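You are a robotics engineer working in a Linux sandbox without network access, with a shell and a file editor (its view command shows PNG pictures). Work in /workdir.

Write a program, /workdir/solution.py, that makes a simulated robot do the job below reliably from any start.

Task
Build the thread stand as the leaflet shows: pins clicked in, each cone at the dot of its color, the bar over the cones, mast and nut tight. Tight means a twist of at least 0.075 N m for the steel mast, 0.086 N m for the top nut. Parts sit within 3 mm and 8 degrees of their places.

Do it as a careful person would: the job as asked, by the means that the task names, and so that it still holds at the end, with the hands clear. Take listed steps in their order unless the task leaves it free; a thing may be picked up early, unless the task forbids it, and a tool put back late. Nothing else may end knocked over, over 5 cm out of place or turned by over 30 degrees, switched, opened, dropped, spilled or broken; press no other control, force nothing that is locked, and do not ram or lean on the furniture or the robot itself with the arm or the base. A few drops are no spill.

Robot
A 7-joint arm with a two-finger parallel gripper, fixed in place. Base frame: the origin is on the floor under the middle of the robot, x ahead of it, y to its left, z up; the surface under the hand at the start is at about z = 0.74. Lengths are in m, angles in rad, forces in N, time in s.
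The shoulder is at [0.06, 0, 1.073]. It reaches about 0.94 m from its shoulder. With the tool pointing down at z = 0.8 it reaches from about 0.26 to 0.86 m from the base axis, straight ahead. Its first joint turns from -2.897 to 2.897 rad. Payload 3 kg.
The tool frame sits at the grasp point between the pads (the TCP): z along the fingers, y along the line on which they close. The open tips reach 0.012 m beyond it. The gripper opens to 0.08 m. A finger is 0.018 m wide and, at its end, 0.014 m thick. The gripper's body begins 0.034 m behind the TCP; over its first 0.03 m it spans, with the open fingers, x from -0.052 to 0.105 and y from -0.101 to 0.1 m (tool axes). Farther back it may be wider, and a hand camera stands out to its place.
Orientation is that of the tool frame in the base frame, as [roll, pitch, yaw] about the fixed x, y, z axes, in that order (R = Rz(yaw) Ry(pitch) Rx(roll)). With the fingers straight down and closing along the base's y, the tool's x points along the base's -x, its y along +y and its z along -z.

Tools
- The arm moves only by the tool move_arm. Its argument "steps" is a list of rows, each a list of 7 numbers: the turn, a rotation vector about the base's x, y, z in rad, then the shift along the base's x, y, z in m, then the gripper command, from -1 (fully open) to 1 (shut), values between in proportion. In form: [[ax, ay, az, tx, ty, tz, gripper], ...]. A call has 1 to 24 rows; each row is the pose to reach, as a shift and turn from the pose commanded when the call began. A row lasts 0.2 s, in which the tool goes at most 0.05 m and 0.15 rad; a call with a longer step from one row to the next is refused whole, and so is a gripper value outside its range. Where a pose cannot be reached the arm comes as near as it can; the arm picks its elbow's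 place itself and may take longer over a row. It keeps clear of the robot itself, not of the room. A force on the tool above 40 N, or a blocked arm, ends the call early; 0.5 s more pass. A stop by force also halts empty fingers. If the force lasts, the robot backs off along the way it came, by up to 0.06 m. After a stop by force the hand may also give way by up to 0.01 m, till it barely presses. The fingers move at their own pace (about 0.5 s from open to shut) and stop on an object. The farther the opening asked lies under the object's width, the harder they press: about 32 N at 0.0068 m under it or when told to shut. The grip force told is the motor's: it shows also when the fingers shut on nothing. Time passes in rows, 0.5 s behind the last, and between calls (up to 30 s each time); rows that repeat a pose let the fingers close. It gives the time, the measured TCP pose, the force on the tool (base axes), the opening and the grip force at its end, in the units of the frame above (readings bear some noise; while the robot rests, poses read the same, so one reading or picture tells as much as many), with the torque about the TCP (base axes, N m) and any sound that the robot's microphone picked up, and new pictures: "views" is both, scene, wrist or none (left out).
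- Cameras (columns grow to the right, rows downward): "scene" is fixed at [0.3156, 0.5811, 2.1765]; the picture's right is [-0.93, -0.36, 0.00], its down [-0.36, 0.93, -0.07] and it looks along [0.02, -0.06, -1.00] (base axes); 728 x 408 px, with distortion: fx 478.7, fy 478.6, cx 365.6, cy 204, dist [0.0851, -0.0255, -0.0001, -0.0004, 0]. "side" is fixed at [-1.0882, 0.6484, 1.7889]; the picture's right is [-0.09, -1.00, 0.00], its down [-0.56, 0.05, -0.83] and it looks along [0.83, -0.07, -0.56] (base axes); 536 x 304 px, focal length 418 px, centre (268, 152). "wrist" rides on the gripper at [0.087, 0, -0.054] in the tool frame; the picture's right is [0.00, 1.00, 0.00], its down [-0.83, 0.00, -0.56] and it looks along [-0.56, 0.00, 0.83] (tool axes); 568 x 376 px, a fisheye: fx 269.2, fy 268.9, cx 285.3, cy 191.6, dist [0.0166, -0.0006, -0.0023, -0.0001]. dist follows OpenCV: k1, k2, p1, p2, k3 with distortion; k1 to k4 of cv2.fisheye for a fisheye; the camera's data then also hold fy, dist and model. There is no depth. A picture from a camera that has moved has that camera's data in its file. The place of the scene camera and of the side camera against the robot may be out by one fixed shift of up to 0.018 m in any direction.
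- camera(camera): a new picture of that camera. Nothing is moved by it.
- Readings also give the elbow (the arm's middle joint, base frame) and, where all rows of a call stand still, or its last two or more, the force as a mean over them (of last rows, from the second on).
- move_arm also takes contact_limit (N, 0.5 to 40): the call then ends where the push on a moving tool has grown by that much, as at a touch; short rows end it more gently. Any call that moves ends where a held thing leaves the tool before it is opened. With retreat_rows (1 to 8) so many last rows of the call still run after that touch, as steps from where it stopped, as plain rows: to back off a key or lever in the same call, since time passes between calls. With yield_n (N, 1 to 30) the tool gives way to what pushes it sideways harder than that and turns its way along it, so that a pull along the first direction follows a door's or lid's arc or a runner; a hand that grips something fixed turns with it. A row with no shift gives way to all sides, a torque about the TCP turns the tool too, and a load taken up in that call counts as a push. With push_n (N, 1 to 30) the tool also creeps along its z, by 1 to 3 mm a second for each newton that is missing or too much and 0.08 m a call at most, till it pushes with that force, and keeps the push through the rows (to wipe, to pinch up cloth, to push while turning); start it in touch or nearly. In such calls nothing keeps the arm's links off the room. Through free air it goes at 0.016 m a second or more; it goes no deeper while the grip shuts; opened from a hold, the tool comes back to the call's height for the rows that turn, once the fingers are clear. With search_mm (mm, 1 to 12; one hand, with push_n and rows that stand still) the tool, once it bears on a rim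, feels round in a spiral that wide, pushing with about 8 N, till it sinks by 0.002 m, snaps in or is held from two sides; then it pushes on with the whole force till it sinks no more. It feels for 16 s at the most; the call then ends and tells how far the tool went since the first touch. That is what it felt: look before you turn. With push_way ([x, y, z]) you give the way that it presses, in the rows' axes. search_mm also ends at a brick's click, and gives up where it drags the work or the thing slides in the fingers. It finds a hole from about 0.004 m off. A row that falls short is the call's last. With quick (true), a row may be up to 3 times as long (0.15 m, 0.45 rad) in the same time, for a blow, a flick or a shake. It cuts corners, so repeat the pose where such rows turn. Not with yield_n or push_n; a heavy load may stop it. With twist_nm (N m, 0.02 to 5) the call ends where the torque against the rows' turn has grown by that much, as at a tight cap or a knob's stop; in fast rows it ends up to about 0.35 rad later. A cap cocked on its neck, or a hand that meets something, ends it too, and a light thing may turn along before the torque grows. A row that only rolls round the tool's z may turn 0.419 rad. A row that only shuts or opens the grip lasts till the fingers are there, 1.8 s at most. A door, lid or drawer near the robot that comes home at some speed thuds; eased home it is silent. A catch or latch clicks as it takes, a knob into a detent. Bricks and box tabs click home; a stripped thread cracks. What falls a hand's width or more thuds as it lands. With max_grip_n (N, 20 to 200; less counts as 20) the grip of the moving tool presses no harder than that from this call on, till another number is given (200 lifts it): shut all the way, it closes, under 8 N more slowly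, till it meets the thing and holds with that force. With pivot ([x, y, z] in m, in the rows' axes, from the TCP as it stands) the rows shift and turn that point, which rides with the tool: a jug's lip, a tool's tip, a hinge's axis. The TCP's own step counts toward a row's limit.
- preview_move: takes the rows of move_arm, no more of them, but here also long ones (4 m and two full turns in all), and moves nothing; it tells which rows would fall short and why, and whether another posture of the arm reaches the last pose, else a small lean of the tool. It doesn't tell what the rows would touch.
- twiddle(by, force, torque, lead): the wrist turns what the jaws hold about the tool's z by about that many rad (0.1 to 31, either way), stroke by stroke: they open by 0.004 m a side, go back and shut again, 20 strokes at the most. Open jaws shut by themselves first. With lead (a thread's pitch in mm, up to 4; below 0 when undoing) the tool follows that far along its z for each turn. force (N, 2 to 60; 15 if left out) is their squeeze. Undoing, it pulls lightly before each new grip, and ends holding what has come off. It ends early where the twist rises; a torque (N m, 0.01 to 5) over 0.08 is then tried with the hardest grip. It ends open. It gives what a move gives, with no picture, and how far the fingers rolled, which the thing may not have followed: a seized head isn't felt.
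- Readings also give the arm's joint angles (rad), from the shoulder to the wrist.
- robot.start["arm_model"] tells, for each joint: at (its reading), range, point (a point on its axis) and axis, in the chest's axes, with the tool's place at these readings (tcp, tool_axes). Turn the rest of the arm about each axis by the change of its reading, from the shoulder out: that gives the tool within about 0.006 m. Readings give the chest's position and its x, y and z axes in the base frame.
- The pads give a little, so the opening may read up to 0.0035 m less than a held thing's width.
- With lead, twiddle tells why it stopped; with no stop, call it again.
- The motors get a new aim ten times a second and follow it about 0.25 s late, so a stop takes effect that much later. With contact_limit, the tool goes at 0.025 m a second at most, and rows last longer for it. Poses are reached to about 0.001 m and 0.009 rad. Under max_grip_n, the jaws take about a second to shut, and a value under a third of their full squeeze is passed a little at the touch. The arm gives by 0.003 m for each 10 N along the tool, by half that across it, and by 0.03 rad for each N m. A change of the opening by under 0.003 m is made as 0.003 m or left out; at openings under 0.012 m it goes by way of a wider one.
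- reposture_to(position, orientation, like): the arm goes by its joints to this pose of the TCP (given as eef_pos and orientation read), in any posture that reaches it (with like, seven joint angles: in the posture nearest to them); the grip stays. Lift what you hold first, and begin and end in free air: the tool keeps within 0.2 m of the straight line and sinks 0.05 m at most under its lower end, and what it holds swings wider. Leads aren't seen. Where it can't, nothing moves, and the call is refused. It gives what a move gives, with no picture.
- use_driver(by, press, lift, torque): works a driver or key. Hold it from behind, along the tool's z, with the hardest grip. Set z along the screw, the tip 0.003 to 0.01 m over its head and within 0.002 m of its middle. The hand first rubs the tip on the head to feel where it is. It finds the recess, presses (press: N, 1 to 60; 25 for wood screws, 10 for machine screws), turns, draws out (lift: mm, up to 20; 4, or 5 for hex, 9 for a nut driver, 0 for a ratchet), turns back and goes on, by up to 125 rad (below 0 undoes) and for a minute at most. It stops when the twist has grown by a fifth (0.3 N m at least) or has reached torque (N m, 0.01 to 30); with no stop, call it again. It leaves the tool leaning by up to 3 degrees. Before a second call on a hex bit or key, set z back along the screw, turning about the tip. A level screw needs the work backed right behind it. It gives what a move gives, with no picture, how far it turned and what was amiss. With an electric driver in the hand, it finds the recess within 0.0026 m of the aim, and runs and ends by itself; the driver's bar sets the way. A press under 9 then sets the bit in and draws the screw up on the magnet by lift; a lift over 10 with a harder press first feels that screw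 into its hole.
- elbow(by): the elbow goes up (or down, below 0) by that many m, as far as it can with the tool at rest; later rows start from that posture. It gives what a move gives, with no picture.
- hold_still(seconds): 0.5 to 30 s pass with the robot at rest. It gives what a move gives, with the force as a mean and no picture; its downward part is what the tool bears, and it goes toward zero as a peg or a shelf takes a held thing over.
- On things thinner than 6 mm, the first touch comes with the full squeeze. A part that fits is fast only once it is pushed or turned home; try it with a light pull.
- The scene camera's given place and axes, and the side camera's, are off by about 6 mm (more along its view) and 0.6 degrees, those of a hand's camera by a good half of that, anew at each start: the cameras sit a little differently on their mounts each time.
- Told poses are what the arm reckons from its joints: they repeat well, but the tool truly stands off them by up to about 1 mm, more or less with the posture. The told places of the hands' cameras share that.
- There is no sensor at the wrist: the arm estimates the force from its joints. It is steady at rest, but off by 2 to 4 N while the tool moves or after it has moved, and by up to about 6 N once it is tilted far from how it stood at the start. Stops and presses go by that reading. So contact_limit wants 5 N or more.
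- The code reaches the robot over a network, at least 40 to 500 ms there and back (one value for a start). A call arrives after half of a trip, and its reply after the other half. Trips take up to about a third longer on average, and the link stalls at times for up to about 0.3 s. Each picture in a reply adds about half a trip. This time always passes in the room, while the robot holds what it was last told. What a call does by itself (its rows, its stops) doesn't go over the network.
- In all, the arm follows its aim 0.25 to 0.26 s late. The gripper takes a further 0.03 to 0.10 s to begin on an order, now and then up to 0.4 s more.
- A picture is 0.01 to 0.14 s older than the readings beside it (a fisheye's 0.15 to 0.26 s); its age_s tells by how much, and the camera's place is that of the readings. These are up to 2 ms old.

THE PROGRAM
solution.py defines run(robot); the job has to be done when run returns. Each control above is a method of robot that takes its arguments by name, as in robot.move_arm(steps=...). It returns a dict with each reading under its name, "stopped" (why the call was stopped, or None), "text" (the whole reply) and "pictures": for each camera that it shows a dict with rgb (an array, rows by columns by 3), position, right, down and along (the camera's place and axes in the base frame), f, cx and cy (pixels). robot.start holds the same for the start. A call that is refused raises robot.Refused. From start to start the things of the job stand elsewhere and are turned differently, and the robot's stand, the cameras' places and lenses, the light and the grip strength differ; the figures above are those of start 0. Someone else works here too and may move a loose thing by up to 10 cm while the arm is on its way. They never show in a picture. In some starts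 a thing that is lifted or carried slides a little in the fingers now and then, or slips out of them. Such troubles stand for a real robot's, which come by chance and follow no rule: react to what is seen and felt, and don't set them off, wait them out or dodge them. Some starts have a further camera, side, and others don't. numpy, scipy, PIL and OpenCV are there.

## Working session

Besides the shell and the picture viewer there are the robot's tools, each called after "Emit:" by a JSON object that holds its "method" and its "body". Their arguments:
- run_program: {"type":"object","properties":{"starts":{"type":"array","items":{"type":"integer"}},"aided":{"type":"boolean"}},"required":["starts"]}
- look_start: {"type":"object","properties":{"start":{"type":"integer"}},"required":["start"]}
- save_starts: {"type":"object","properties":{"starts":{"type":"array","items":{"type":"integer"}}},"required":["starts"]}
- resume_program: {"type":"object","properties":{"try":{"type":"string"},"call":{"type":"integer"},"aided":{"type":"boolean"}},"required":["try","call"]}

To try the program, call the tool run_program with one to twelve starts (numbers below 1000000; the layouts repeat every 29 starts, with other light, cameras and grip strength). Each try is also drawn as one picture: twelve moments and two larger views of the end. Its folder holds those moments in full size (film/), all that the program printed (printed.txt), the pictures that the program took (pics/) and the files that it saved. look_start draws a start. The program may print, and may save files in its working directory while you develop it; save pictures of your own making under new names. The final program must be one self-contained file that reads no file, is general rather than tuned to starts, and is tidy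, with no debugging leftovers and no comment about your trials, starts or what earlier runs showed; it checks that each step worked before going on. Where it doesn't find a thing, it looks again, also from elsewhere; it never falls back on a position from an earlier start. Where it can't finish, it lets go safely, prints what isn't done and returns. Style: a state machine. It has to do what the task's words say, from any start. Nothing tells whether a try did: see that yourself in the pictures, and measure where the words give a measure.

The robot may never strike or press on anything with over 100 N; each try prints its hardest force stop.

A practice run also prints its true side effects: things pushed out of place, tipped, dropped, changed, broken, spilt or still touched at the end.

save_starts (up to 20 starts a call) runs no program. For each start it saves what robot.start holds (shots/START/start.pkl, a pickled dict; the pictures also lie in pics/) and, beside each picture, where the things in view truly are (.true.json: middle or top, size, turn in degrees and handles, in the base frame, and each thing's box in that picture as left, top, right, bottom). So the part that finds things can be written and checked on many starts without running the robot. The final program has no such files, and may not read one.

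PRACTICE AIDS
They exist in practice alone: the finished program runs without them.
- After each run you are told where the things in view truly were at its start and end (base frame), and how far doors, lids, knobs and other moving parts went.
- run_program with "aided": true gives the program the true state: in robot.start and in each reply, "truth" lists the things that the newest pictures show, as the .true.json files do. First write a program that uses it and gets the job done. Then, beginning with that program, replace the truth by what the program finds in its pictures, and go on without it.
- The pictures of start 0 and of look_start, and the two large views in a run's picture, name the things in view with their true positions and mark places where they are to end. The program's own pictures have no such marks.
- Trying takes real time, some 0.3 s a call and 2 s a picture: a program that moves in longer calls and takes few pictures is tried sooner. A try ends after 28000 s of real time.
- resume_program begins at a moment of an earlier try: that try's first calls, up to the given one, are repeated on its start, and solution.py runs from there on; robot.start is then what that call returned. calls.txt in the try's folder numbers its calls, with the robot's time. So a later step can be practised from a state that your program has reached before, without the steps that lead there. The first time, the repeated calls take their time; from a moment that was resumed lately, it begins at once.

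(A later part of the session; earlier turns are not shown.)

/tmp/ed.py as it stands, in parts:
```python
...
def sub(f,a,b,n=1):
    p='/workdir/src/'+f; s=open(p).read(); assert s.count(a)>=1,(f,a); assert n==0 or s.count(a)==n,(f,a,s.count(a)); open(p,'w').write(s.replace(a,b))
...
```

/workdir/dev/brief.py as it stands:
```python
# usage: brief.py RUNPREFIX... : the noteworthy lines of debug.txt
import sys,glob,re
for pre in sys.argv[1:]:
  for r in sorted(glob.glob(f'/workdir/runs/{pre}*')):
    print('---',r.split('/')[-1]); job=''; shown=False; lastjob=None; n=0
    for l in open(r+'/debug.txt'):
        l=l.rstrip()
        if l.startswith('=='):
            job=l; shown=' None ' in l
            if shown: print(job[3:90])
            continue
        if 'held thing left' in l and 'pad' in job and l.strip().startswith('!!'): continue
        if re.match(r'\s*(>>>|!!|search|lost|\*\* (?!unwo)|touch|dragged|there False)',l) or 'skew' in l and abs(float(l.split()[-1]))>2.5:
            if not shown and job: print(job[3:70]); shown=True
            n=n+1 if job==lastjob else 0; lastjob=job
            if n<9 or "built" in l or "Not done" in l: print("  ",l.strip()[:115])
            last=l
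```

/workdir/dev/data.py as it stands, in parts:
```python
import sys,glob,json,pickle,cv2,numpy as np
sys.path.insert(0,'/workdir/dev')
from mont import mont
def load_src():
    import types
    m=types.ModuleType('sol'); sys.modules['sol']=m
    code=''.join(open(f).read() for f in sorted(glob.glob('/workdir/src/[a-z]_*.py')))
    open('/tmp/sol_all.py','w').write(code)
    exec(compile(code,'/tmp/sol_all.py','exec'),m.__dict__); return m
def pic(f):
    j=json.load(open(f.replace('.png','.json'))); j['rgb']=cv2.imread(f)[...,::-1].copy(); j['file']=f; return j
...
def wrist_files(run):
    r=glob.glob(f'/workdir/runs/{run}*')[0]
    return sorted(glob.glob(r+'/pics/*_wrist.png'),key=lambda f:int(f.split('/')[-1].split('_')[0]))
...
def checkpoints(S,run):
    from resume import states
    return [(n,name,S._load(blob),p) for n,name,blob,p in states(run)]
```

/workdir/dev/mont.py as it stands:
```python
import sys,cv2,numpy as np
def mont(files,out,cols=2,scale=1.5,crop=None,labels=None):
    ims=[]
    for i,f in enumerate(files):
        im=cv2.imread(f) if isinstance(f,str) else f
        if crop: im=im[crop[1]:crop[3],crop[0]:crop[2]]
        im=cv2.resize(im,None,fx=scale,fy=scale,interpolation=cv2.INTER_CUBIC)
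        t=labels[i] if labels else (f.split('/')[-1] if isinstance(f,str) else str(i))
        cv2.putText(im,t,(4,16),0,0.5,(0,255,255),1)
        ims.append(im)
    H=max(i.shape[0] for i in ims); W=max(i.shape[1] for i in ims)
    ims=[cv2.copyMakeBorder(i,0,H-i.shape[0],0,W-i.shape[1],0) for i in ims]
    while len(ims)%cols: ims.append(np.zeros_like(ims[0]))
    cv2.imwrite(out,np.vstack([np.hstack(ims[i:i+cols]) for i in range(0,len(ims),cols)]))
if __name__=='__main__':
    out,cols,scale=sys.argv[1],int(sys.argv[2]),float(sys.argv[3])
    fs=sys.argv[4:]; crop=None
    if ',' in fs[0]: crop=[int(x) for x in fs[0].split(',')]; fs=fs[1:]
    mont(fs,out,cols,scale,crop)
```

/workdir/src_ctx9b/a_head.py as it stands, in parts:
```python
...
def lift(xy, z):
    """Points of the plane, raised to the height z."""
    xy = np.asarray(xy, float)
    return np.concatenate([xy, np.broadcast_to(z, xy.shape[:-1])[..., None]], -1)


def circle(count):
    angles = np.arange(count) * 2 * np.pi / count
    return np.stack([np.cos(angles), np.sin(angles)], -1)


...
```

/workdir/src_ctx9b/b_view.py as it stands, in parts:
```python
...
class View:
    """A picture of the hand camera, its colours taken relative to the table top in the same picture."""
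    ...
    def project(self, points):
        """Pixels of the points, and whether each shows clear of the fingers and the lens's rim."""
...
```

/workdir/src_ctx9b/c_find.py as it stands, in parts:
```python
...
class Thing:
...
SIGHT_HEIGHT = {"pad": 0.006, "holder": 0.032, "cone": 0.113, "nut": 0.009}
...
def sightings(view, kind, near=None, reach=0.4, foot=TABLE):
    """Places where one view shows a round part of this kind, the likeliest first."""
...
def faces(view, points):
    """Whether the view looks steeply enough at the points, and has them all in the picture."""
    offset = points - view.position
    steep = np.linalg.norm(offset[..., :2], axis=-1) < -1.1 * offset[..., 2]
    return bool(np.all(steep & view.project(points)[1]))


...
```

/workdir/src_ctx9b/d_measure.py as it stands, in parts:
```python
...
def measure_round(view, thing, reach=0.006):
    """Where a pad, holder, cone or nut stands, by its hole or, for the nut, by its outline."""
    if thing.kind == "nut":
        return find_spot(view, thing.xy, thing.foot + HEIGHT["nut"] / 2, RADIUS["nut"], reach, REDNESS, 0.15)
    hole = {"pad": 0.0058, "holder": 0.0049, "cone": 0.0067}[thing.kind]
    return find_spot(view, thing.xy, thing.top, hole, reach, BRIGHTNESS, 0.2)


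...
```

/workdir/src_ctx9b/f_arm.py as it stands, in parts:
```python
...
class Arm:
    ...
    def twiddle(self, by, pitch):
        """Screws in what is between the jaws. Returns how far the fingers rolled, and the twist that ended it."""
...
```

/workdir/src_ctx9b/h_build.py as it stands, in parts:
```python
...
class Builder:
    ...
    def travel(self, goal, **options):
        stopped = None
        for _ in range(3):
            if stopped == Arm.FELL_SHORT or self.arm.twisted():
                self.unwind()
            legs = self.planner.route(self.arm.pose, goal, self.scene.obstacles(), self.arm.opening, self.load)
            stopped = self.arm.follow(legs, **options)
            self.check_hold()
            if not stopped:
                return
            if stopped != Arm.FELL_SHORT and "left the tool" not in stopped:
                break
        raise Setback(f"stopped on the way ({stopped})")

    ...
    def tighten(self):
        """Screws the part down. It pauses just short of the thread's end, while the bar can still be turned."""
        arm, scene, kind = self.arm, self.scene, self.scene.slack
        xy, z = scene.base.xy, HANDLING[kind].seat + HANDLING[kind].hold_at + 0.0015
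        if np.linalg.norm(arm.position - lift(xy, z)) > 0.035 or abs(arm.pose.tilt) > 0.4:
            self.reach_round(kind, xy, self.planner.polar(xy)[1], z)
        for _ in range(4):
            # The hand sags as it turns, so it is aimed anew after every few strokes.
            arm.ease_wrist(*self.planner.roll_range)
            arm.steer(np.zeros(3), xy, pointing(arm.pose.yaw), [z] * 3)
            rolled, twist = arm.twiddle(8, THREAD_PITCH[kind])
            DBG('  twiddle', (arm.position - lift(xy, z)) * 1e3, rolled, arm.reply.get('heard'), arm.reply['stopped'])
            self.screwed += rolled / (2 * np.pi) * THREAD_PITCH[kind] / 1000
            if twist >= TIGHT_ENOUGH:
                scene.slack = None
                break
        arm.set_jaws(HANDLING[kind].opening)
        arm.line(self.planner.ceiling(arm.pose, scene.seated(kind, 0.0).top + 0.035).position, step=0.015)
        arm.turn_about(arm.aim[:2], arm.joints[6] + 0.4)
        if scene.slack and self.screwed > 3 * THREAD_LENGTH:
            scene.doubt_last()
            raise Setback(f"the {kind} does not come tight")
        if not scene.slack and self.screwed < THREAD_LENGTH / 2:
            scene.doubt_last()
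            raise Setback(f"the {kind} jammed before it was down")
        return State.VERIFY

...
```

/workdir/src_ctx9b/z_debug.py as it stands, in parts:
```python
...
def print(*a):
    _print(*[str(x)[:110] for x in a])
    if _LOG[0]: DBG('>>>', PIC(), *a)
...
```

Emit:
{"method": "run_program", "body": {"starts": [110,106,112,114,115,116,118,125,127,104]}}

```text
start 110: the program ran to its end; ended at 1913 s after 571 calls; force stops 0; side effects: none; picture: runs/045_start110/film.png
truly, at the start (base frame, m): thread stand base middle [0.533, 0.32, 0.754], turned -46.0 degrees; felt pad middle [0.242, 0.585, 0.744], turned 54.0 degrees; cone holder middle [0.378, 0.333, 0.756], turned -125.0 degrees; yellow thread cone middle [0.865, 0.033, 0.796], turned 28.0 degrees; felt pad middle [0.295, 0.481, 0.744], turned -57.0 degrees; cone holder middle [0.656, 0.401, 0.756], turned 28.0 degrees; green thread cone middle [0.706, 0.09, 0.796], turned -25.0 degrees; felt pad middle [0.167, 0.509, 0.744], turned -71.0 degrees; cone holder middle [0.64, -0.085, 0.756], turned 135.0 degrees; red thread cone middle [0.611, 0.047, 0.796], turned 145.0 degrees; felt pad middle [0.25, 0.416, 0.744], turned -46.0 degrees; cone holder middle [0.527, 0.18, 0.756], turned 134.0 degrees; blue thread cone middle [0.737, 0.315, 0.796], turned -168.0 degrees; thread guide bar middle [0.343, 0.247, 0.745], turned 135.0 degrees; spool pin middle [0.426, 0.525, 0.788], turned -59.0 degrees; spool pin middle [0.404, 0.561, 0.788], turned -59.0 degrees
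truly, at the end (base frame, m): thread stand base middle [0.533, 0.32, 0.754], turned -46.0 degrees; felt pad middle [0.57, 0.28, 0.758], turned 138.0 degrees; cone holder middle [0.446, 0.411, 0.778], turned -81.0 degrees; yellow thread cone middle [0.446, 0.411, 0.818], turned -29.0 degrees; felt pad middle [0.495, 0.36, 0.758], turned -23.0 degrees; cone holder middle [0.494, 0.36, 0.778], turned 131.0 degrees; green thread cone middle [0.493, 0.361, 0.818], turned 18.0 degrees; felt pad middle [0.446, 0.411, 0.758], turned -88.0 degrees; cone holder middle [0.619, 0.229, 0.778], turned 128.0 degrees; red thread cone middle [0.57, 0.281, 0.818], turned 68.0 degrees; felt pad middle [0.619, 0.229, 0.758], turned 147.0 degrees; cone holder middle [0.57, 0.28, 0.778], turned 31.0 degrees; blue thread cone middle [0.618, 0.23, 0.818], turned 135.0 degrees; thread guide bar middle [0.533, 0.32, 0.964], turned 132.0 degrees; spool pin middle [0.57, 0.28, 0.787], turned 14.0 degrees; spool pin middle [0.446, 0.41, 0.787], turned -75.0 degrees
inspect: the holder is no longer where it was
The stand is built.

start 106: the program ran to its end; ended at 1615 s after 567 calls; force stops 0; side effects: none; picture: runs/045_start106/film.png
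truly, at the start (base frame, m): thread stand base middle [0.484, 0.436, 0.754], turned -44.0 degrees; felt pad middle [0.159, 0.598, 0.744], turned -109.0 degrees; cone holder middle [0.623, 0.486, 0.756], turned 102.0 degrees; yellow thread cone middle [0.736, 0.056, 0.796], turned -45.0 degrees; felt pad middle [0.103, 0.714, 0.744], turned -57.0 degrees; cone holder middle [0.53, 0.191, 0.756], turned 135.0 degrees; green thread cone middle [0.634, 0.252, 0.796], turned -58.0 degrees; felt pad middle [0.188, 0.494, 0.744], turned -101.0 degrees; cone holder middle [0.208, 0.386, 0.756], turned 107.0 degrees; red thread cone middle [0.574, 0.146, 0.796], turned -37.0 degrees; felt pad middle [0.489, 0.664, 0.744], turned -94.0 degrees; cone holder middle [0.302, 0.55, 0.756], turned 141.0 degrees; blue thread cone middle [0.747, 0.357, 0.796], turned 96.0 degrees; thread guide bar middle [0.386, 0.29, 0.745], turned -33.0 degrees; spool pin middle [0.378, 0.637, 0.788], turned -33.0 degrees; spool pin middle [0.343, 0.66, 0.788], turned -33.0 degrees
truly, at the end (base frame, m): thread stand base middle [0.484, 0.436, 0.754], turned -44.0 degrees; felt pad middle [0.395, 0.523, 0.758], turned -114.0 degrees; cone holder middle [0.395, 0.523, 0.778], turned -94.0 degrees; yellow thread cone middle [0.395, 0.524, 0.818], turned 21.0 degrees; felt pad middle [0.523, 0.398, 0.758], turned 162.0 degrees; cone holder middle [0.445, 0.474, 0.778], turned -134.0 degrees; green thread cone middle [0.446, 0.474, 0.818], turned -42.0 degrees; felt pad middle [0.445, 0.474, 0.758], turned 5.0 degrees; cone holder middle [0.574, 0.35, 0.778], turned -108.0 degrees; red thread cone middle [0.524, 0.397, 0.818], turned -111.0 degrees; felt pad middle [0.574, 0.349, 0.758],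 turned -159.0 degrees; cone holder middle [0.524, 0.398, 0.778], turned 16.0 degrees; blue thread cone middle [0.575, 0.349, 0.818], turned 142.0 degrees; thread guide bar middle [0.484, 0.436, 0.964], turned 137.0 degrees; spool pin middle [0.574, 0.349, 0.787], turned -105.0 degrees; spool pin middle [0.394, 0.523, 0.787], turned -84.0 degrees
The stand is built.

start 112: the program ran to its end; ended at 1721 s after 543 calls; force stops 0; side effects: none; picture: runs/045_start112/film.png
truly, at the start (base frame, m): thread stand base middle [0.631, 0.51, 0.754], turned -46.0 degrees; felt pad middle [0.593, 0.375, 0.744], turned -88.0 degrees; cone holder middle [0.343, 0.652, 0.756], turned 72.0 degrees; yellow thread cone middle [0.815, 0.141, 0.796], turned 5.0 degrees; felt pad middle [0.137, 0.696, 0.744], turned -103.0 degrees; cone holder middle [0.652, 0.275, 0.756], turned -96.0 degrees; green thread cone middle [0.781, 0.256, 0.796], turned -117.0 degrees; felt pad middle [0.202, 0.616, 0.744], turned 52.0 degrees; cone holder middle [0.204, 0.454, 0.756], turned -108.0 degrees; red thread cone middle [0.595, 0.123, 0.796], turned -147.0 degrees; felt pad middle [0.293, 0.562, 0.744], turned 100.0 degrees; cone holder middle [0.457, 0.491, 0.756], turned -101.0 degrees; blue thread cone middle [0.823, 0.345, 0.796], turned 150.0 degrees; thread guide bar middle [0.375, 0.372, 0.745], turned 109.0 degrees; spool pin middle [0.471, 0.669, 0.788], turned -39.0 degrees; spool pin middle [0.438, 0.696, 0.788], turned -39.0 degrees
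truly, at the end (base frame, m): thread stand base middle [0.631, 0.51, 0.754], turned -46.0 degrees; felt pad middle [0.544, 0.6, 0.758], turned -65.0 degrees; cone holder middle [0.717, 0.42, 0.778], turned -4.0 degrees; yellow thread cone middle [0.544, 0.6, 0.818], turned 39.0 degrees; felt pad middle [0.718, 0.42, 0.758], turned 152.0 degrees; cone holder middle [0.544, 0.6, 0.778], turned -41.0 degrees; green thread cone middle [0.592, 0.55, 0.818], turned -42.0 degrees; felt pad middle [0.669, 0.471, 0.758], turned -4.0 degrees; cone holder middle [0.592, 0.549, 0.778], turned -34.0 degrees; red thread cone middle [0.669, 0.47, 0.818], turned -173.0 degrees; felt pad middle [0.592, 0.549, 0.758], turned 180.0 degrees; cone holder middle [0.669, 0.47, 0.778], turned -138.0 degrees; blue thread cone middle [0.717, 0.419, 0.818], turned -116.0 degrees; thread guide bar middle [0.631, 0.51, 0.964], turned 132.0 degrees; spool pin middle [0.592, 0.549, 0.787], turned -165.0 degrees; spool pin middle [0.544, 0.6, 0.787], turned -26.0 degrees
The stand is built.

start 114: the program ran to its end; ended at 2189 s after 671 calls; force stops 0; side effects: none; picture: runs/045_start114/film.png
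truly, at the start (base frame, m): thread stand base middle [0.514, 0.387, 0.754], turned 136.0 degrees; felt pad middle [0.269, 0.459, 0.744], turned -144.0 degrees; cone holder middle [0.541, 0.593, 0.756], turned -73.0 degrees; yellow thread cone middle [0.918, 0.165, 0.796], turned -111.0 degrees; felt pad middle [0.16, 0.609, 0.744], turned -161.0 degrees; cone holder middle [0.56, 0.507, 0.756], turned 96.0 degrees; green thread cone middle [0.752, 0.227, 0.796], turned -133.0 degrees; felt pad middle [0.504, 0.727, 0.744], turned 64.0 degrees; cone holder middle [0.615, 0.111, 0.756], turned -114.0 degrees; red thread cone middle [0.645, 0.195, 0.796], turned 172.0 degrees; felt pad middle [0.279, 0.568, 0.744], turned -146.0 degrees; cone holder middle [0.656, 0.511, 0.756], turned -165.0 degrees; blue thread cone middle [0.768, 0.41, 0.796], turned -38.0 degrees; thread guide bar middle [0.435, 0.302, 0.745], turned -44.0 degrees; spool pin middle [0.402, 0.587, 0.788], turned -63.0 degrees; spool pin middle [0.383, 0.624, 0.788], turned -63.0 degrees
truly, at the end (base frame, m): thread stand base middle [0.513, 0.388, 0.754], turned 136.0 degrees; felt pad middle [0.473, 0.426, 0.758], turned -70.0 degrees; cone holder middle [0.553, 0.35, 0.778], turned -48.0 degrees; yellow thread cone middle [0.604, 0.303, 0.818], turned 47.0 degrees; felt pad middle [0.553, 0.35, 0.758], turned 84.0 degrees; cone holder middle [0.604, 0.302, 0.778], turned -70.0 degrees; green thread cone middle [0.553, 0.351, 0.818], turned -87.0 degrees; felt pad middle [0.604, 0.301, 0.758], turned 101.0 degrees; cone holder middle [0.473, 0.426, 0.778], turned 123.0 degrees; red thread cone middle [0.473, 0.427, 0.818], turned -162.0 degrees; felt pad middle [0.423, 0.474, 0.758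], turned -98.0 degrees; cone holder middle [0.423, 0.475, 0.778], turned 131.0 degrees; blue thread cone middle [0.421, 0.475, 0.818], turned -90.0 degrees; thread guide bar middle [0.513, 0.387, 0.964], turned 136.0 degrees; spool pin middle [0.553, 0.35, 0.787], turned 11.0 degrees; spool pin middle [0.474, 0.426, 0.787], turned 67.0 degrees
pick: the cone slipped out of the fingers
carry: the bar slipped out of the fingers
The stand is built.

start 115: the program ran to its end; ended at 1675 s after 576 calls; force stops 0; side effects: none; picture: runs/045_start115/film.png
truly, at the start (base frame, m): thread stand base middle [0.35, 0.54, 0.754], turned 0.0 degrees; felt pad middle [0.412, 0.435, 0.744], turned 177.0 degrees; cone holder middle [0.259, 0.715, 0.756], turned 120.0 degrees; yellow thread cone middle [0.808, 0.476, 0.796], turned 147.0 degrees; felt pad middle [0.044, 0.383, 0.744], turned -16.0 degrees; cone holder middle [0.281, 0.43, 0.756], turned -169.0 degrees; green thread cone middle [0.669, 0.517, 0.796], turned 30.0 degrees; felt pad middle [0.137, 0.417, 0.744], turned -81.0 degrees; cone holder middle [0.362, 0.642, 0.756], turned 174.0 degrees; red thread cone middle [0.576, 0.413, 0.796], turned -3.0 degrees; felt pad middle [-0.086, 0.559, 0.744], turned -72.0 degrees; cone holder middle [0.626, 0.341, 0.756], turned 38.0 degrees; blue thread cone middle [0.454, 0.676, 0.796], turned 141.0 degrees; thread guide bar middle [0.379, 0.372, 0.745], turned -3.0 degrees; spool pin middle [0.172, 0.708, 0.788], turned -5.0 degrees; spool pin middle [0.13, 0.711, 0.788], turned -5.0 degrees
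truly, at the end (base frame, m): thread stand base middle [0.35, 0.54, 0.754], turned 0.0 degrees; felt pad middle [0.295, 0.54, 0.758], turned -123.0 degrees; cone holder middle [0.475, 0.539, 0.778], turned 149.0 degrees; yellow thread cone middle [0.226, 0.54, 0.818], turned 127.0 degrees; felt pad middle [0.476, 0.539, 0.758], turned 164.0 degrees; cone holder middle [0.295, 0.539, 0.778], turned -110.0 degrees; green thread cone middle [0.295, 0.54, 0.818], turned -20.0 degrees; felt pad middle [0.406, 0.54, 0.758], turned 170.0 degrees; cone holder middle [0.405, 0.54, 0.778], turned 74.0 degrees; red thread cone middle [0.405, 0.54, 0.818], turned 6.0 degrees; felt pad middle [0.225, 0.54, 0.758], turned -62.0 degrees; cone holder middle [0.225, 0.54, 0.778], turned -42.0 degrees; blue thread cone middle [0.475, 0.54, 0.818], turned -179.0 degrees; thread guide bar middle [0.35, 0.54, 0.964], turned 1.0 degrees; spool pin middle [0.295, 0.54, 0.787], turned 142.0 degrees; spool pin middle [0.225, 0.54, 0.787], turned -23.0 degrees
choose: no cone is to be seen
choose: no cone is to be seen
The stand is built.

start 116: the program ran to its end; ended at 1745 s after 579 calls; force stops 0; side effects: none; picture: runs/045_start116/film.png
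truly, at the start (base frame, m): thread stand base middle [0.347, 0.417, 0.754], turned -45.0 degrees; felt pad middle [-0.074, 0.639, 0.744], turned -48.0 degrees; cone holder middle [0.05, 0.542, 0.756], turned 140.0 degrees; yellow thread cone middle [0.559, 0.147, 0.796], turned 98.0 degrees; felt pad middle [0.181, 0.844, 0.744], turned 111.0 degrees; cone holder middle [0.204, 0.412, 0.756], turned 162.0 degrees; green thread cone middle [0.536, 0.288, 0.796], turned 7.0 degrees; felt pad middle [0.383, 0.526, 0.744], turned -90.0 degrees; cone holder middle [0.526, 0.39, 0.756], turned 87.0 degrees; red thread cone middle [0.434, 0.167, 0.796], turned -24.0 degrees; felt pad middle [0.114, 0.495, 0.744], turned 24.0 degrees; cone holder middle [0.384, 0.24, 0.756], turned 45.0 degrees; blue thread cone middle [0.707, 0.393, 0.796], turned 124.0 degrees; thread guide bar middle [0.197, 0.297, 0.745], turned 128.0 degrees; spool pin middle [0.218, 0.592, 0.788], turned -60.0 degrees; spool pin middle [0.197, 0.628, 0.788], turned -60.0 degrees
truly, at the end (base frame, m): thread stand base middle [0.345, 0.422, 0.754], turned -45.0 degrees; felt pad middle [0.384, 0.383, 0.758], turned 177.0 degrees; cone holder middle [0.384, 0.384, 0.778], turned 15.0 degrees; yellow thread cone middle [0.256, 0.509, 0.818], turned -177.0 degrees; felt pad middle [0.306, 0.46, 0.758], turned 61.0 degrees; cone holder middle [0.434, 0.334, 0.778], turned -143.0 degrees; green thread cone middle [0.305, 0.461, 0.818], turned -7.0 degrees; felt pad middle [0.434, 0.334, 0.758], turned 144.0 degrees; cone holder middle [0.305, 0.46, 0.778], turned 134.0 degrees; red thread cone middle [0.385, 0.384, 0.818], turned -128.0 degrees; felt pad middle [0.256, 0.509, 0.758], turned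 20.0 degrees; cone holder middle [0.255, 0.51, 0.778], turned 71.0 degrees; blue thread cone middle [0.435, 0.335, 0.818], turned 70.0 degrees; thread guide bar middle [0.345, 0.422, 0.964], turned 134.0 degrees; steel mast middle [0.345, 0.422, 0.866], turned -91.0 degrees; top nut middle [0.345, 0.422, 0.978], turned -5.0 degrees
The stand is built.

start 118: the program ran to its end; ended at 1880 s after 644 calls; force stops 0; side effects: none; picture: runs/045_start118/film.png
truly, at the start (base frame, m): thread stand base middle [0.547, 0.353, 0.754], turned -47.0 degrees; felt pad middle [0.243, 0.536, 0.744], turned -106.0 degrees; cone holder middle [0.558, 0.554, 0.756], turned -161.0 degrees; yellow thread cone middle [0.812, 0.039, 0.796], turned -148.0 degrees; felt pad middle [0.142, 0.591, 0.744], turned -143.0 degrees; cone holder middle [0.659, 0.39, 0.756], turned 114.0 degrees; green thread cone middle [0.72, 0.112, 0.796], turned -44.0 degrees; felt pad middle [0.284, 0.416, 0.744], turned 58.0 degrees; cone holder middle [0.35, 0.276, 0.756], turned 118.0 degrees; red thread cone middle [0.661, 0.061, 0.796], turned -32.0 degrees; felt pad middle [0.212, 0.706, 0.744], turned -158.0 degrees; cone holder middle [0.874, 0.271, 0.756], turned 75.0 degrees; blue thread cone middle [0.758, 0.196, 0.796], turned -95.0 degrees; thread guide bar middle [0.469, 0.273, 0.745], turned -50.0 degrees; spool pin middle [0.513, 0.632, 0.788], turned -37.0 degrees; spool pin middle [0.48, 0.658, 0.788], turned -37.0 degrees
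truly, at the end (base frame, m): thread stand base middle [0.547, 0.353, 0.754], turned -47.0 degrees; felt pad middle [0.509, 0.393, 0.758], turned -33.0 degrees; cone holder middle [0.509, 0.393, 0.778], turned -158.0 degrees; yellow thread cone middle [0.463, 0.446, 0.818], turned -126.0 degrees; felt pad middle [0.584, 0.312, 0.758], turned 138.0 degrees; cone holder middle [0.631, 0.26, 0.778], turned 117.0 degrees; green thread cone middle [0.509, 0.393, 0.818], turned 18.0 degrees; felt pad middle [0.632, 0.26, 0.758], turned -73.0 degrees; cone holder middle [0.462, 0.445, 0.778], turned 122.0 degrees; red thread cone middle [0.584, 0.312, 0.818], turned -130.0 degrees; felt pad middle [0.462, 0.445, 0.758], turned -134.0 degrees; cone holder middle [0.584, 0.313, 0.778], turned -123.0 degrees; blue thread cone middle [0.632, 0.259, 0.818], turned -103.0 degrees; thread guide bar middle [0.547, 0.353, 0.964], turned 134.0 degrees; spool pin middle [0.509, 0.393, 0.787], turned 94.0 degrees; spool pin middle [0.462, 0.445, 0.787], turned -62.0 degrees
pick: the pad is no longer where it was
The stand is built.

start 125: the program ran to its end; ended at 2114 s after 612 calls; force stops 0; side effects: none; picture: runs/045_start125/film.png
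truly, at the start (base frame, m): thread stand base middle [0.539, 0.34, 0.754], turned -49.0 degrees; felt pad middle [0.287, 0.288, 0.744], turned 82.0 degrees; cone holder middle [0.227, 0.54, 0.756], turned 94.0 degrees; yellow thread cone middle [0.757, 0.047, 0.796], turned -174.0 degrees; felt pad middle [0.161, 0.603, 0.744], turned -80.0 degrees; cone holder middle [0.671, 0.38, 0.756], turned -69.0 degrees; green thread cone middle [0.561, 0.09, 0.796], turned -46.0 degrees; felt pad middle [0.333, 0.459, 0.744], turned -38.0 degrees; cone holder middle [0.293, 0.404, 0.756], turned -58.0 degrees; red thread cone middle [0.632, 0.046, 0.796], turned -48.0 degrees; felt pad middle [0.231, 0.734, 0.744], turned -155.0 degrees; cone holder middle [0.744, 0.194, 0.756], turned -109.0 degrees; blue thread cone middle [0.753, 0.326, 0.796], turned 105.0 degrees; thread guide bar middle [0.46, 0.272, 0.745], turned -47.0 degrees; spool pin middle [0.421, 0.527, 0.788], turned -45.0 degrees; spool pin middle [0.391, 0.556, 0.788], turned -45.0 degrees
truly, at the end (base frame, m): thread stand base middle [0.539, 0.34, 0.754], turned -49.0 degrees; felt pad middle [0.622, 0.246, 0.758], turned -57.0 degrees; cone holder middle [0.503, 0.381, 0.778], turned -165.0 degrees; yellow thread cone middle [0.456, 0.434, 0.818], turned -92.0 degrees; felt pad middle [0.456, 0.434, 0.758], turned -113.0 degrees; cone holder middle [0.575, 0.299, 0.778], turned -168.0 degrees; green thread cone middle [0.503, 0.382, 0.818], turned -75.0 degrees; felt pad middle [0.503, 0.381, 0.758], turned 103.0 degrees; cone holder middle [0.622, 0.247, 0.778], turned -176.0 degrees; red thread cone middle [0.575, 0.299, 0.818], turned -166.0 degrees; felt pad middle [0.575, 0.299, 0.758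], turned -74.0 degrees; cone holder middle [0.456, 0.433, 0.778], turned 33.0 degrees; blue thread cone middle [0.621, 0.247, 0.818], turned 47.0 degrees; thread guide bar middle [0.54, 0.34, 0.964], turned 132.0 degrees; spool pin middle [0.622, 0.246, 0.787], turned -126.0 degrees; spool pin middle [0.456, 0.434, 0.786], turned -93.0 degrees
inspect: the pad is no longer where it was
The stand is built.

start 127: the program ran to its end; ended at 1746 s after 610 calls; force stops 0; side effects: none; picture: runs/045_start127/film.png
truly, at the start (base frame, m): thread stand base middle [0.558, 0.408, 0.754], turned -47.0 degrees; felt pad middle [0.195, 0.49, 0.744], turned -52.0 degrees; cone holder middle [0.548, 0.696, 0.756], turned -13.0 degrees; yellow thread cone middle [0.79, 0.116, 0.796], turned 69.0 degrees; felt pad middle [0.207, 0.658, 0.744], turned -27.0 degrees; cone holder middle [0.329, 0.444, 0.756], turned 136.0 degrees; green thread cone middle [0.71, 0.242, 0.796], turned -46.0 degrees; felt pad middle [0.466, 0.776, 0.744], turned 102.0 degrees; cone holder middle [0.595, 0.229, 0.756], turned -121.0 degrees; red thread cone middle [0.655, 0.145, 0.796], turned -84.0 degrees; felt pad middle [0.324, 0.559, 0.744], turned -50.0 degrees; cone holder middle [0.532, 0.58, 0.756], turned -103.0 degrees; blue thread cone middle [0.792, 0.283, 0.796], turned -94.0 degrees; thread guide bar middle [0.442, 0.305, 0.745], turned -44.0 degrees; spool pin middle [0.418, 0.604, 0.788], turned -42.0 degrees; spool pin middle [0.387, 0.632, 0.788], turned -42.0 degrees
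truly, at the end (base frame, m): thread stand base middle [0.558, 0.408, 0.754], turned -47.0 degrees; felt pad middle [0.521, 0.448, 0.758], turned 9.0 degrees; cone holder middle [0.643, 0.317, 0.778], turned 38.0 degrees; yellow thread cone middle [0.471, 0.499, 0.818], turned 92.0 degrees; felt pad middle [0.643, 0.316, 0.758], turned -82.0 degrees; cone holder middle [0.52, 0.448, 0.778], turned -163.0 degrees; green thread cone middle [0.52, 0.449, 0.818], turned -34.0 degrees; felt pad middle [0.595, 0.368, 0.758], turned 140.0 degrees; cone holder middle [0.472, 0.5, 0.778], turned -27.0 degrees; red thread cone middle [0.595, 0.37, 0.818], turned 178.0 degrees; felt pad middle [0.472, 0.5, 0.758], turned -10.0 degrees; cone holder middle [0.595, 0.368, 0.778], turned -52.0 degrees; blue thread cone middle [0.642, 0.318, 0.818], turned 8.0 degrees; thread guide bar middle [0.558, 0.408, 0.964], turned 132.0 degrees; spool pin middle [0.643, 0.317, 0.787], turned -131.0 degrees; spool pin middle [0.595, 0.368, 0.787], turned -179.0 degrees
pick: the pin slipped out of the fingers
The stand is built.

start 104: the program ran to its end; ended at 1638 s after 565 calls; force stops 0; side effects: none; picture: runs/045_start104/film.png
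truly, at the start (base frame, m): thread stand base middle [0.432, 0.381, 0.754], turned -48.0 degrees; felt pad middle [0.137, 0.661, 0.744], turned -111.0 degrees; cone holder middle [0.368, 0.695, 0.756], turned 123.0 degrees; yellow thread cone middle [0.686, 0.11, 0.796], turned -37.0 degrees; felt pad middle [0.076, 0.496, 0.744], turned 5.0 degrees; cone holder middle [0.25, 0.519, 0.756], turned 142.0 degrees; green thread cone middle [0.619, 0.189, 0.796], turned 35.0 degrees; felt pad middle [0.518, 0.457, 0.744], turned -60.0 degrees; cone holder middle [0.52, 0.003, 0.756], turned 12.0 degrees; red thread cone middle [0.572, 0.136, 0.796], turned -42.0 degrees; felt pad middle [0.46, 0.526, 0.744], turned -40.0 degrees; cone holder middle [0.612, 0.468, 0.756], turned -41.0 degrees; blue thread cone middle [0.679, 0.351, 0.796], turned 41.0 degrees; thread guide bar middle [0.25, 0.297, 0.745], turned 144.0 degrees; spool pin middle [0.347, 0.614, 0.788], turned -45.0 degrees; spool pin middle [0.318, 0.644, 0.788], turned -45.0 degrees
truly, at the end (base frame, m): thread stand base middle [0.432, 0.381, 0.754], turned -48.0 degrees; felt pad middle [0.47, 0.34, 0.758], turned -178.0 degrees; cone holder middle [0.349, 0.474, 0.778], turned 165.0 degrees; yellow thread cone middle [0.349, 0.474, 0.818], turned 55.0 degrees; felt pad middle [0.395, 0.422, 0.758], turned 97.0 degrees; cone holder middle [0.469, 0.341, 0.778], turned 34.0 degrees; green thread cone middle [0.396, 0.423, 0.818], turned 57.0 degrees; felt pad middle [0.517, 0.289, 0.758], turned -119.0 degrees; cone holder middle [0.516, 0.288, 0.778], turned 61.0 degrees; red thread cone middle [0.47, 0.34, 0.818], turned -150.0 degrees; felt pad middle [0.348, 0.475, 0.758], turned -39.0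 degrees; cone holder middle [0.396, 0.422, 0.778], turned 71.0 degrees; blue thread cone middle [0.517, 0.29, 0.818], turned -17.0 degrees; thread guide bar middle [0.433, 0.382, 0.964], turned 131.0 degrees; spool pin middle [0.395, 0.422, 0.787], turned 64.0 degrees; steel mast middle [0.432, 0.381, 0.866], turned -74.0 degrees
pick: the pad is no longer where it was
The stand is built.
```

```bash
cd /workdir; python3 dev/brief.py 045 | grep -v unwind | cut -c1-105
```

```text
--- 045_start104
pad -0.055 from [0.07 0.5 ] r 0.50 tilt -8/-8 lean 0 merit 0.60 rel
   there False c169/p54
   >>> c169/p54 pick: the pad is no longer where it was
nut 0.0 from [0.45 0.14] r 0.41 tilt -12/-12 lean 0 merit 0.68 rel 
   >>> c565/p159 The stand is built.
--- 045_start106
holder None from [0.53 0.19] r 0.51 tilt -12/-12 lean 0 merit 0.18 rel 63 -> 72 [0.8 0.
pin -0.055 from [0.27 0.71] r 0.74 tilt -30/-30 lean 0 merit 0.73 r
   search [-1.61 -3.49 -6.58]   it sank and bears again, or is h
pin 0.055 from [0.31 0.68] r 0.73 tilt -30/-30 lean 0 merit 0.73 re
   search [-2.89  0.59 -6.18]   it sank and bears again, or is h
nut 0.0 from [0.52 0.27] r 0.54 tilt 0/0 lean 0 merit 0.78 rel 20 -
   >>> c567/p137 The stand is built.
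--- 045_start110
holder -0.125 from [0.53 0.18] r 0.50 tilt -8/-8 lean 0 merit 0.91 
   >>> c290/p83 inspect: the holder is no longer where it was
nut 0.0 from [0.5  0.07] r 0.44 tilt -8/-8 lean 0 merit 0.71 rel 11
   >>> c571/p160 The stand is built.
--- 045_start112
nut 0.0 from [0.6  0.23] r 0.59 tilt 0/0 lean 0 merit 0.92 rel 27 -
   >>> c543/p135 The stand is built.
--- 045_start114
cone -0.125 from [0.92 0.17] r 0.87 tilt 26/26 lean 0 merit 0.45 re
   !! 432 move_arm left tool in touch move
   >>> c433/p115 pick: the cone slipped out of the fingers
bar None from [0.43 0.3 ] r 0.48 tilt -8/-8 lean 0 merit -0.83 rel -13 -> -16 [0.4 0.3]
   touch [0.29 0.76 0.16] [0.4, -0.5, 0.1] stopped in row 7: the force on the tool changed by as much as 
   dragged [1.59 0.16 0.26] None [2.6, -0.7, 5.0] c517/p149
bar 0.0 from [0.4 0.3] r 0.46 tilt -20/-20 lean 0 merit 0.69 rel -8
   !! 556 move_arm None stopped in row 4: the held thing left the tool; the commanded pose is now the mea
   >>> c557/p171 carry: the bar slipped out of the fingers
bar 0.0 from [0.4 0.3] r 0.46 tilt -20/-20 lean 0 merit 0.72 rel -8
   search [  0.56  -2.8  -19.9 ]   it sank and bears again, or is h
nut 0.0 from [0.55 0.14] r 0.51 tilt -4/-4 lean 0 merit 0.81 rel 14
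   >>> c671/p202 The stand is built.
--- 045_start115
cone 0.125 from [0.45 0.68] r 0.78 tilt 4/4 lean 0 merit 0.82 rel 4
   >>> c422/p113 choose: no cone is to be seen
   >>> c444/p130 choose: no cone is to be seen
nut 0.0 from [0.54 0.32] r 0.58 tilt 0/0 lean 0 merit 0.97 rel 27 -
   >>> c576/p165 The stand is built.
--- 045_start116
pad None from [0.18 0.84] r 0.85 tilt -40/-40 lean 0 merit 0.14 rel 133 -> 108 [0.03 0.
nut 0.0 from [0.33 0.16] r 0.31 tilt -20/-20 lean 0 merit 0.58 rel 
   >>> c579/p140 The stand is built.
--- 045_start118
pad 0.125 from [0.28 0.41] r 0.47 tilt -25/-25 lean 0 merit 0.82 re
   there False c217/p65
   >>> c217/p65 pick: the pad is no longer where it was
cone None from [0.85 0.15] r 0.81 tilt -25/-25 lean 0 merit -0.30 rel 129 -> 131 [0.83 
holder None from [0.87 0.27] r 0.86 tilt -25/-25 lean 0 merit 0.19 rel 172 -> -102 [0.6
bar None from [0.47 0.27] r 0.49 tilt -8/-8 lean 0 merit -0.80 rel -4 -> -4 [0.44 0.26]
   touch [0.02 0.45 0.26] [0.6, -3.6, 2.4] stopped in row 7: the force on the tool changed by as much as 
   dragged [0.63 0.83 0.16] None [1.3, -2.8, 6.3] c531/p156
nut 0.0 from [0.55 0.1 ] r 0.50 tilt -4/-4 lean 0 merit 0.79 rel 8 
   >>> c644/p187 The stand is built.
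--- 045_start125
pin -0.055 from [0.33 0.62] r 0.67 tilt -30/-30 lean 0 merit 0.75 r
   search [-1.27 -1.99 -5.39]   it sank and bears again, or is h
pin 0.055 from [0.36 0.59] r 0.66 tilt -30/-30 lean 0 merit 0.74 re
   search [-2.51 -0.78 -6.  ]   it sank and bears again, or is h
pad -0.125 from [0.16 0.6 ] r 0.61 tilt -12/-12 lean 0 merit 0.90 r
   >>> c224/p63 inspect: the pad is no longer where it was
bar None from [0.46 0.28] r 0.48 tilt -8/-8 lean 0 merit -0.92 rel -11 -> -15 [0.39 0.2
   touch [0.55 0.3  0.36] [1.4, -1.3, 1.9] stopped in row 8: the force on the tool changed by as much as 
   dragged [ 0.65  0.1  -0.04] None [4.1, -0.7, 4.2] c498/p145
nut 0.0 from [0.47 0.05] r 0.42 tilt -12/-12 lean 0 merit 0.70 rel 
   >>> c612/p178 The stand is built.
--- 045_start127
pin 0.055 from [0.35 0.66] r 0.72 tilt -30/-30 lean 0 merit 0.74 re
   !! 98 move_arm left tool in touch move
   >>> c99/p35 pick: the pin slipped out of the fingers
pin 0.055 from [0.36 0.66] r 0.73 tilt -30/-30 lean 0 merit 0.73 re
   search [-2.06 -1.87 -5.97]   it sank and bears again, or is h
pin -0.125 from [0.39 0.63] r 0.71 tilt 0/0 lean 0 merit 0.94 rel 6
   search [ 0.34 -2.67 -5.69]   it sank and bears again, or is h
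pad None from [0.47 0.78] r 0.88 tilt -35/-35 lean 0 merit 0.30 rel 163 -> 121 [0.29 0.
bar 0.0 from [0.44 0.31] r 0.49 tilt -16/-16 lean 0 merit 0.85 rel 
   search [  0.66  -1.76 -20.1 ]   it sank and bears again, or is h
nut 0.0 from [0.58 0.12] r 0.53 tilt -4/-4 lean 0 merit 0.86 rel 17
   >>> c610/p162 The stand is built.
```

```bash
cd /workdir; grep -E "^survey|>>>|seek|== cone" runs/045_start115/debug.txt | cut -c1-330; echo; sed -n 1,26p runs/045_start116/debug.txt | cut -c1-140; for r in runs/045_*; do echo "$(basename $r | cut -c10-): $(grep -oE 'skew -?[0-9.]+|aligned|too hard.*' $r/debug.txt | tr '\n' ' ')"; done
```

```text
survey c20/p17 base(0.350,0.540,0) rack(0.083,0.715,174) leaf(0.249,0.785) bar(0.377,0.373,178) pin(0.172,0.708,z0.746) pin(0.130,0.711,z0.746) pin(0.088,0.714,z0.746) pin(0.047,0.718,z0.746) mast(-0.005,0.724,z0.746) cone(0.454,0.676) cone(0.576,0.413) cone(0.668,0.517) cone(0.700,0.610) cone(0.700,0.410) pad(0.412,0.435) pad(0
== cone -0.055 from [0.67 0.52] r 0.80 tilt -16/-16 lean 0 merit 0.70 rel 140 -> 64 
== cone 0.055 from [0.58 0.41] r 0.66 tilt -16/-16 lean 0 merit 0.78 rel 1 -> -7 
== cone 0.125 from [0.45 0.68] r 0.78 tilt 4/4 lean 0 merit 0.82 rel 40 -> 88 
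>>> c422/p113 choose: no cone is to be seen
survey c444/p130 base(0.350,0.540,0) rack(0.083,0.715,174) leaf(0.250,0.784) bar(0.378,0.376,176) cone(0.700,0.610) cone(0.700,0.410) nut(0.541,0.316)
>>> c444/p130 choose: no cone is to be seen
survey c466/p147 base(0.350,0.540,0) rack(0.083,0.715,174) leaf(0.253,0.784) bar(0.377,0.376,178) cone(0.700,0.610) cone(0.700,0.410) cone(0.808,0.476) nut(0.541,0.316)
== cone -0.125 from [0.81 0.48] r 0.89 tilt -35/-35 lean 0 merit 0.53 rel 168 -> 107 
>>> c576/p165 The stand is built.

   ** unwind [ 2.33 -0.43 -1.31  2.25 -0.48  1.07 -1.18]
   ** unwound [ 1.03  0.12 -0.1   1.71  0.02  1.31 -0.01]
mount [ 0.81 -0.93  0.52] [0.56 0.18 0.05] views 21 az [-16.13  97.31]
survey c27/p21 base(0.347,0.418,-45) rack(0.173,0.669,120) leaf(0.390,0.632,322) bar(0.198,0.300,128) pin(0.218,0.593,z0.746) pin(0.197,0.62
  ahead pad [0.18 0.84] 0.0
== mast 0.0 from [0.13 0.75] r 0.75 tilt 0/0 lean 0 merit 1.00 rel 25 -> 19 
  rod 0.76
  seen [-0.13 -0.04]
  there True c32/p24
  at [0.04 0.55 0.4 ] swivel 1
  grip 0.0119 25.6 c38/p25
  base 8 [-0.02  0.07  0.01]
  arrive c41/p26 0.0119
  over [ 0.06 -0.59  2.3 ] swivel 0
  lowered [-0.22  0.05 -8.9 ] 
  quarter 4.5995 None
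  twiddle [-0.52 -0.33 -2.2 ] 7.994 None None
  twiddle [-0.12 -0.43 -1.8 ] 7.994 None None
  twiddle [ 0.18 -0.03 -1.8 ] 7.994 None None
  twiddle [11.18  1.27 -0.3 ] 7.278 None the grip shut on nothing
  base 8 [-1.18  4.46  0.47]
  rod stands 0.6256
  done c72/p27 334.0 
  twiddle [-0.57  0.06  1.1 ] 4.014 None the twist at the wrist rose to the torque asked for
  base 8 [-1.01 -0.05  0.26]
  rod stands 0.6744
104: skew -0.4 skew -0.5 skew -0.8 
106: skew 0.3 skew 0.4 skew 1.0 
110: skew 0.0 skew 0.0 skew -1.6 
112: skew 0.2 skew 0.2 skew -2.4 
114: skew -0.6 skew -0.7 skew 0.2 
115: skew -0.1 skew -0.1 skew 0.8 
116: skew 0.6 skew 0.6 skew -0.9 
118: skew -0.0 skew -0.1 skew 0.9 
125: skew -0.3 skew -0.3 skew 1.0 
127: skew 0.1 skew 0.1 skew -1.0 
```

```bash
cd /workdir && python3 - <<'E'
import sys; sys.path.insert(0,'/workdir/dev')
from ed import *
sub('h_build.py','''        for _ in range(4):
            # The hand sags''','''        for _ in range(3):
            # The hand sags''')
sub('h_build.py','arm.twiddle(8, ','arm.twiddle(10, ')
E
sed -n 60,182p src/c_find.py; cat > /tmp/c1.py <<'E'
import sys; sys.path.insert(0,'/workdir/dev')
from data import *
S=load_src(); run='045_start115'; F=wrist_files(run); b=checkpoints(S,run)[1][2]
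xy=np.array([0.808,0.476]); print(np.degrees(b.span))
for i in range(1,18):
    v=S.View(pic(F[i]),b.scene.mount,b.scene.table,0.08); z=S.TABLE+S.SIGHT_HEIGHT['cone']
    s=[((p-xy)*1e3).round(1) for p in S.sightings(v,'cone') if np.linalg.norm(p-xy)<0.03]
    print(i,v.position.round(2),v.project(S.lift(xy,z)),S.faces(v,S.lift(xy,z)),S.faces(v,S.lift(xy+0.036*S.circle(8),z)),s,S.measure_round(v,S.Thing('cone',xy)))
E
python3 /tmp/c1.py | sed 's/array//g; s/np.//g'
```

```text
            return replace(self, xy=xy, foot=floor, yaw=yaw, lean=0.0)
        return self.posed(lift(xy, floor + underside(self.kind, np.cos(lean))), yaw, lean)


SIGHT_HEIGHT = {"pad": 0.006, "holder": 0.032, "cone": 0.113, "nut": 0.009}


def likeness(kind, ring):
    """Above 0 where a round part of this kind shows. ring(r) gives the colours round each place."""
    centre = ring(0.0)[0]
    if kind == "cone":
        tube, yarn = ring(0.009)[..., 0], ring(0.015)[..., 0]
        dimmest = np.sort(tube, 0)[1]
        return np.minimum.reduce([dimmest - centre[..., 0] - 0.6, dimmest + 0.15,
                                  tube.mean(0) - yarn.mean(0) - 0.2])
    if kind == "holder":
        rim, around = ring(0.008), ring(0.034)
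        grey = rim.mean(0)
        table = np.sort(around[..., 1], 0)[2]
        return np.minimum.reduce([rim[..., 0].min(0) - centre[..., 0] - 0.4, grey[..., 0] + 0.9,
                                  10 * (grey[..., 1] - 0.06), 10 * (0.45 - grey[..., 1]),
                                  10 * (0.3 - np.abs(grey[..., 2])), 10 * (0.14 - table)])
    if kind == "pad":
        felt, around = ring(0.019), ring(0.036)[..., 2]
        return np.minimum(felt[..., 2].min(0) - np.maximum(np.sort(around, 0)[-2], 0.1) - 0.2,
                          felt[..., 0].mean(0) - centre[..., 0] - 0.1)
    cap, around = ring(0.007), ring(0.025)[..., 2]
    return np.minimum(cap[..., 2].min(0) - np.maximum(np.sort(around, 0)[-2], 0.1) - 0.15,
                      centre[..., 0] - cap[..., 0].mean(0) + 0.3)


def sightings(view, kind, near=None, reach=0.4, foot=TABLE):
    """Places where one view shows a round part of this kind, the likeliest first."""
    cell, z = 0.002, foot + SIGHT_HEIGHT[kind]
    near = view.position[:2] if near is None else near
    steps = np.arange(-reach - 0.04, reach + 0.04, cell)
    places = np.dstack(np.meshgrid(steps, steps)) + near
    colours = view.sample(lift(places, z))

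    def ring(radius):
        shifts = np.round(circle(8) * radius / cell).astype(int) if radius else [(0, 0)]
        return np.array([np.roll(colours, (-dy, -dx), (0, 1)) for dx, dy in shifts])

    score = np.nan_to_num(likeness(kind, ring), nan=-1.0)
    score[np.abs(places - near).max(-1) > reach] = -1.0
    count, labels = cv2.connectedComponents((score > 0).astype(np.uint8))
    found = []
    for label in range(1, count):
        weights = score[labels == label]
        found.append((weights.max(), weights @ places[labels == label] / weights.sum()))
    return [xy for _, xy in sorted(found, key=lambda item: -item[0])]


def faces(view, points):
    """Whether the view looks steeply enough at the points, and has them all in the picture."""
    offset = points - view.position
    steep = np.linalg.norm(offset[..., :2], axis=-1) < -1.1 * offset[..., 2]
    return bool(np.all(steep & view.project(points)[1]))


def ramp(values, low, high):
    return np.clip((values - low) / (high - low), 0.0, 1.0)


def material(kind, colours):
    """From 0 to 1: how much the colours are those of the plate, the leaflet, the rack or the bar."""
    light, warmth, redness = np.moveaxis(colours, -1, 0)
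    if kind == "rack":
        return (ramp(warmth, 0.4, 0.55) * ramp(warmth, 1.25, 1.1) * ramp(redness, 0.6, 0.5)
                * ramp(light, -0.8, -0.6))
    if kind == "bar":
        return ramp(light, -0.25, -0.6) * ramp(np.abs(redness), 0.45, 0.3) * ramp(warmth, -0.1, 0.05)
    return ramp(light, 0.0, 0.2) * ramp(warmth, 0.06, 0.16) * ramp(warmth, 0.7, 0.55)


def table_outline(plan):
    """The corners of as much of the table top as the plan shows."""
    bare = (plan.seen & (np.abs(plan.colours[..., 1:]).max(-1) < 0.1)).astype(np.uint8)
    _, labels, stats, _ = cv2.connectedComponentsWithStats(cv2.morphologyEx(bare, cv2.MORPH_OPEN, np.ones((7, 7))))
    cells = np.argwhere(labels == 1 + stats[1:, cv2.CC_STAT_AREA].argmax())[:, ::-1]
    return cv2.convexHull((plan.corner + plan.cell * cells).astype(np.float32))


def stencils(kind, along, across):
    """Two sets of weights over a thing's own plane: on it, and on the bare table round it."""
    if kind == "leaflet":
        half_length, half_width = LEAFLET_SIZE[0] / 2, 0.012
        across = across - half_width
    else:
        half_length, half_width = np.array(SIZE[kind]) / 2
    past_end, past_side = np.abs(along) - half_length, np.abs(across) - half_width
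    gap = 0.010 if kind == "rack" else 0.002
    inside = (past_end < 0) & (past_side < 0)
    ends = (past_end > gap) & (past_end < gap + 0.014) & (past_side < 0)
    sides = (past_side > gap) & (past_side < gap + 0.014) & (past_end < 0)
    if kind == "leaflet":
        sides &= across < 0
    return inside / inside.sum(), 0.35 * ends / ends.sum() + 0.65 * sides / sides.sum()


def find_long(plan, kind, avoid=(), least=0.25):
    """The best fit of a thing's outline in a plan, or None."""
    shrink = 2
    cell = plan.cell * shrink
    stuff = material(kind, plan.colours)
    bare = ramp(np.abs(plan.colours[..., 1]), 0.25, 0.1) * (1 - stuff) * plan.seen
    for thing in avoid:
        length, width = np.array(SIZE[thing.kind]) / 2 + 0.012
        corners = thing.at(length * np.array([1, 1, -1, -1]), width * np.array([1, -1, -1, 1]))
        cv2.fillConvexPoly(stuff, np.round((corners - plan.corner) / plan.cell).astype(np.int32), 0.0)
    maps = [cv2.blur(image.astype(np.float32), (3, 3))[::shrink, ::shrink] for image in (stuff, bare)]
    half = int((0.24 if kind == "leaflet" else SIZE[kind][0] / 2 + 0.04) / cell)
    grid = np.dstack(np.meshgrid(*[np.arange(-half, half + 1) * cell] * 2))
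    best, found = least, None
    for yaw in np.radians(np.arange(0, 360 if kind == "leaflet" else 180, 2)):
        weights = stencils(kind, *np.moveaxis(grid @ turn2(yaw), -1, 0))
        on, off = (cv2.filter2D(image, -1, kernel.astype(np.float32), borderType=cv2.BORDER_CONSTANT)
                   for image, kernel in zip(maps, weights))
        _, score, _, (column, row) = cv2.minMaxLoc(on * on * off)
        if score > best:
            best, found = score, Thing(kind, plan.place(column * shrink, row * shrink), yaw)
    return found

[ 38.05 113.68]
1 [0.27 0.32 1.18] (([118.59, 301.19]), False_) False False [] None
2 [0.15 0.37 1.18] (([ 21.17, 231.85]), True_) False False [] None
3 [0.03 0.38 1.18] (([-36.57, 142.87]), False_) False False [] None
4 [-0.09  0.35  1.18] (([-58.12,  46.53]), False_) False False [] None
5 [0.36 0.23 1.18] (([245.68, 336.69]), False_) False False [] None
6 [0.57 0.4  1.17] (([228.52, 204.74]), True_) True True [] [0.81 0.48]
7 [0.47 0.5  1.17] (([114.15, 182.6 ]), True_) True False [([-1.6,  0.3])] [0.81 0.48]
8 [0.35 0.57 1.17] (([ 32.48, 146.9 ]), True_) False False [] [0.81 0.48]
9 [0.22 0.62 1.17] (([-22.93, 101.81]), False_) False False [] None
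10 [0.08 0.64 1.17] (([-53.87,  51.89]), False_) False False [] None
11 [-0.06  0.63  1.17] (([-67.91,   1.69]), False_) False False [] None
12 [-0.2   0.59  1.17] (([-65.41, -51.06]), False_) False False [] None
13 [0.25 0.57 1.09] (([320.75, 346.35]), False_) False False [] None
14 [0.3  0.45 1.09] (([ 40.03, 236.4 ]), False_) False False [] None
15 [0.44 0.49 1.09] (([ 114.66, -184.82]), False_) False False [] None
16 [0.43 0.5  1.12] (([ 147.47, -101.03]), False_) False False [] None
17 [0.41 0.63 1.09] (([595.91,  22.7 ]), False_) False False [] None
```

```bash
cd /workdir && python3 - <<'E'
import sys,glob; sys.path.insert(0,'/workdir/dev')
from mont import mont
F=sorted(glob.glob('/workdir/shots/*/pics/*_side.png'),key=lambda f:int(f.split('/')[3]))
print(len(F)); F=F[:11]+glob.glob('/workdir/shots/28/pics/*_scene.png')[:0]+F[-1:]
mont(F,'/workdir/v/a.png',4,0.6,None,labels=[f.split('/')[3] for f in F])
E
```

```text
40
```

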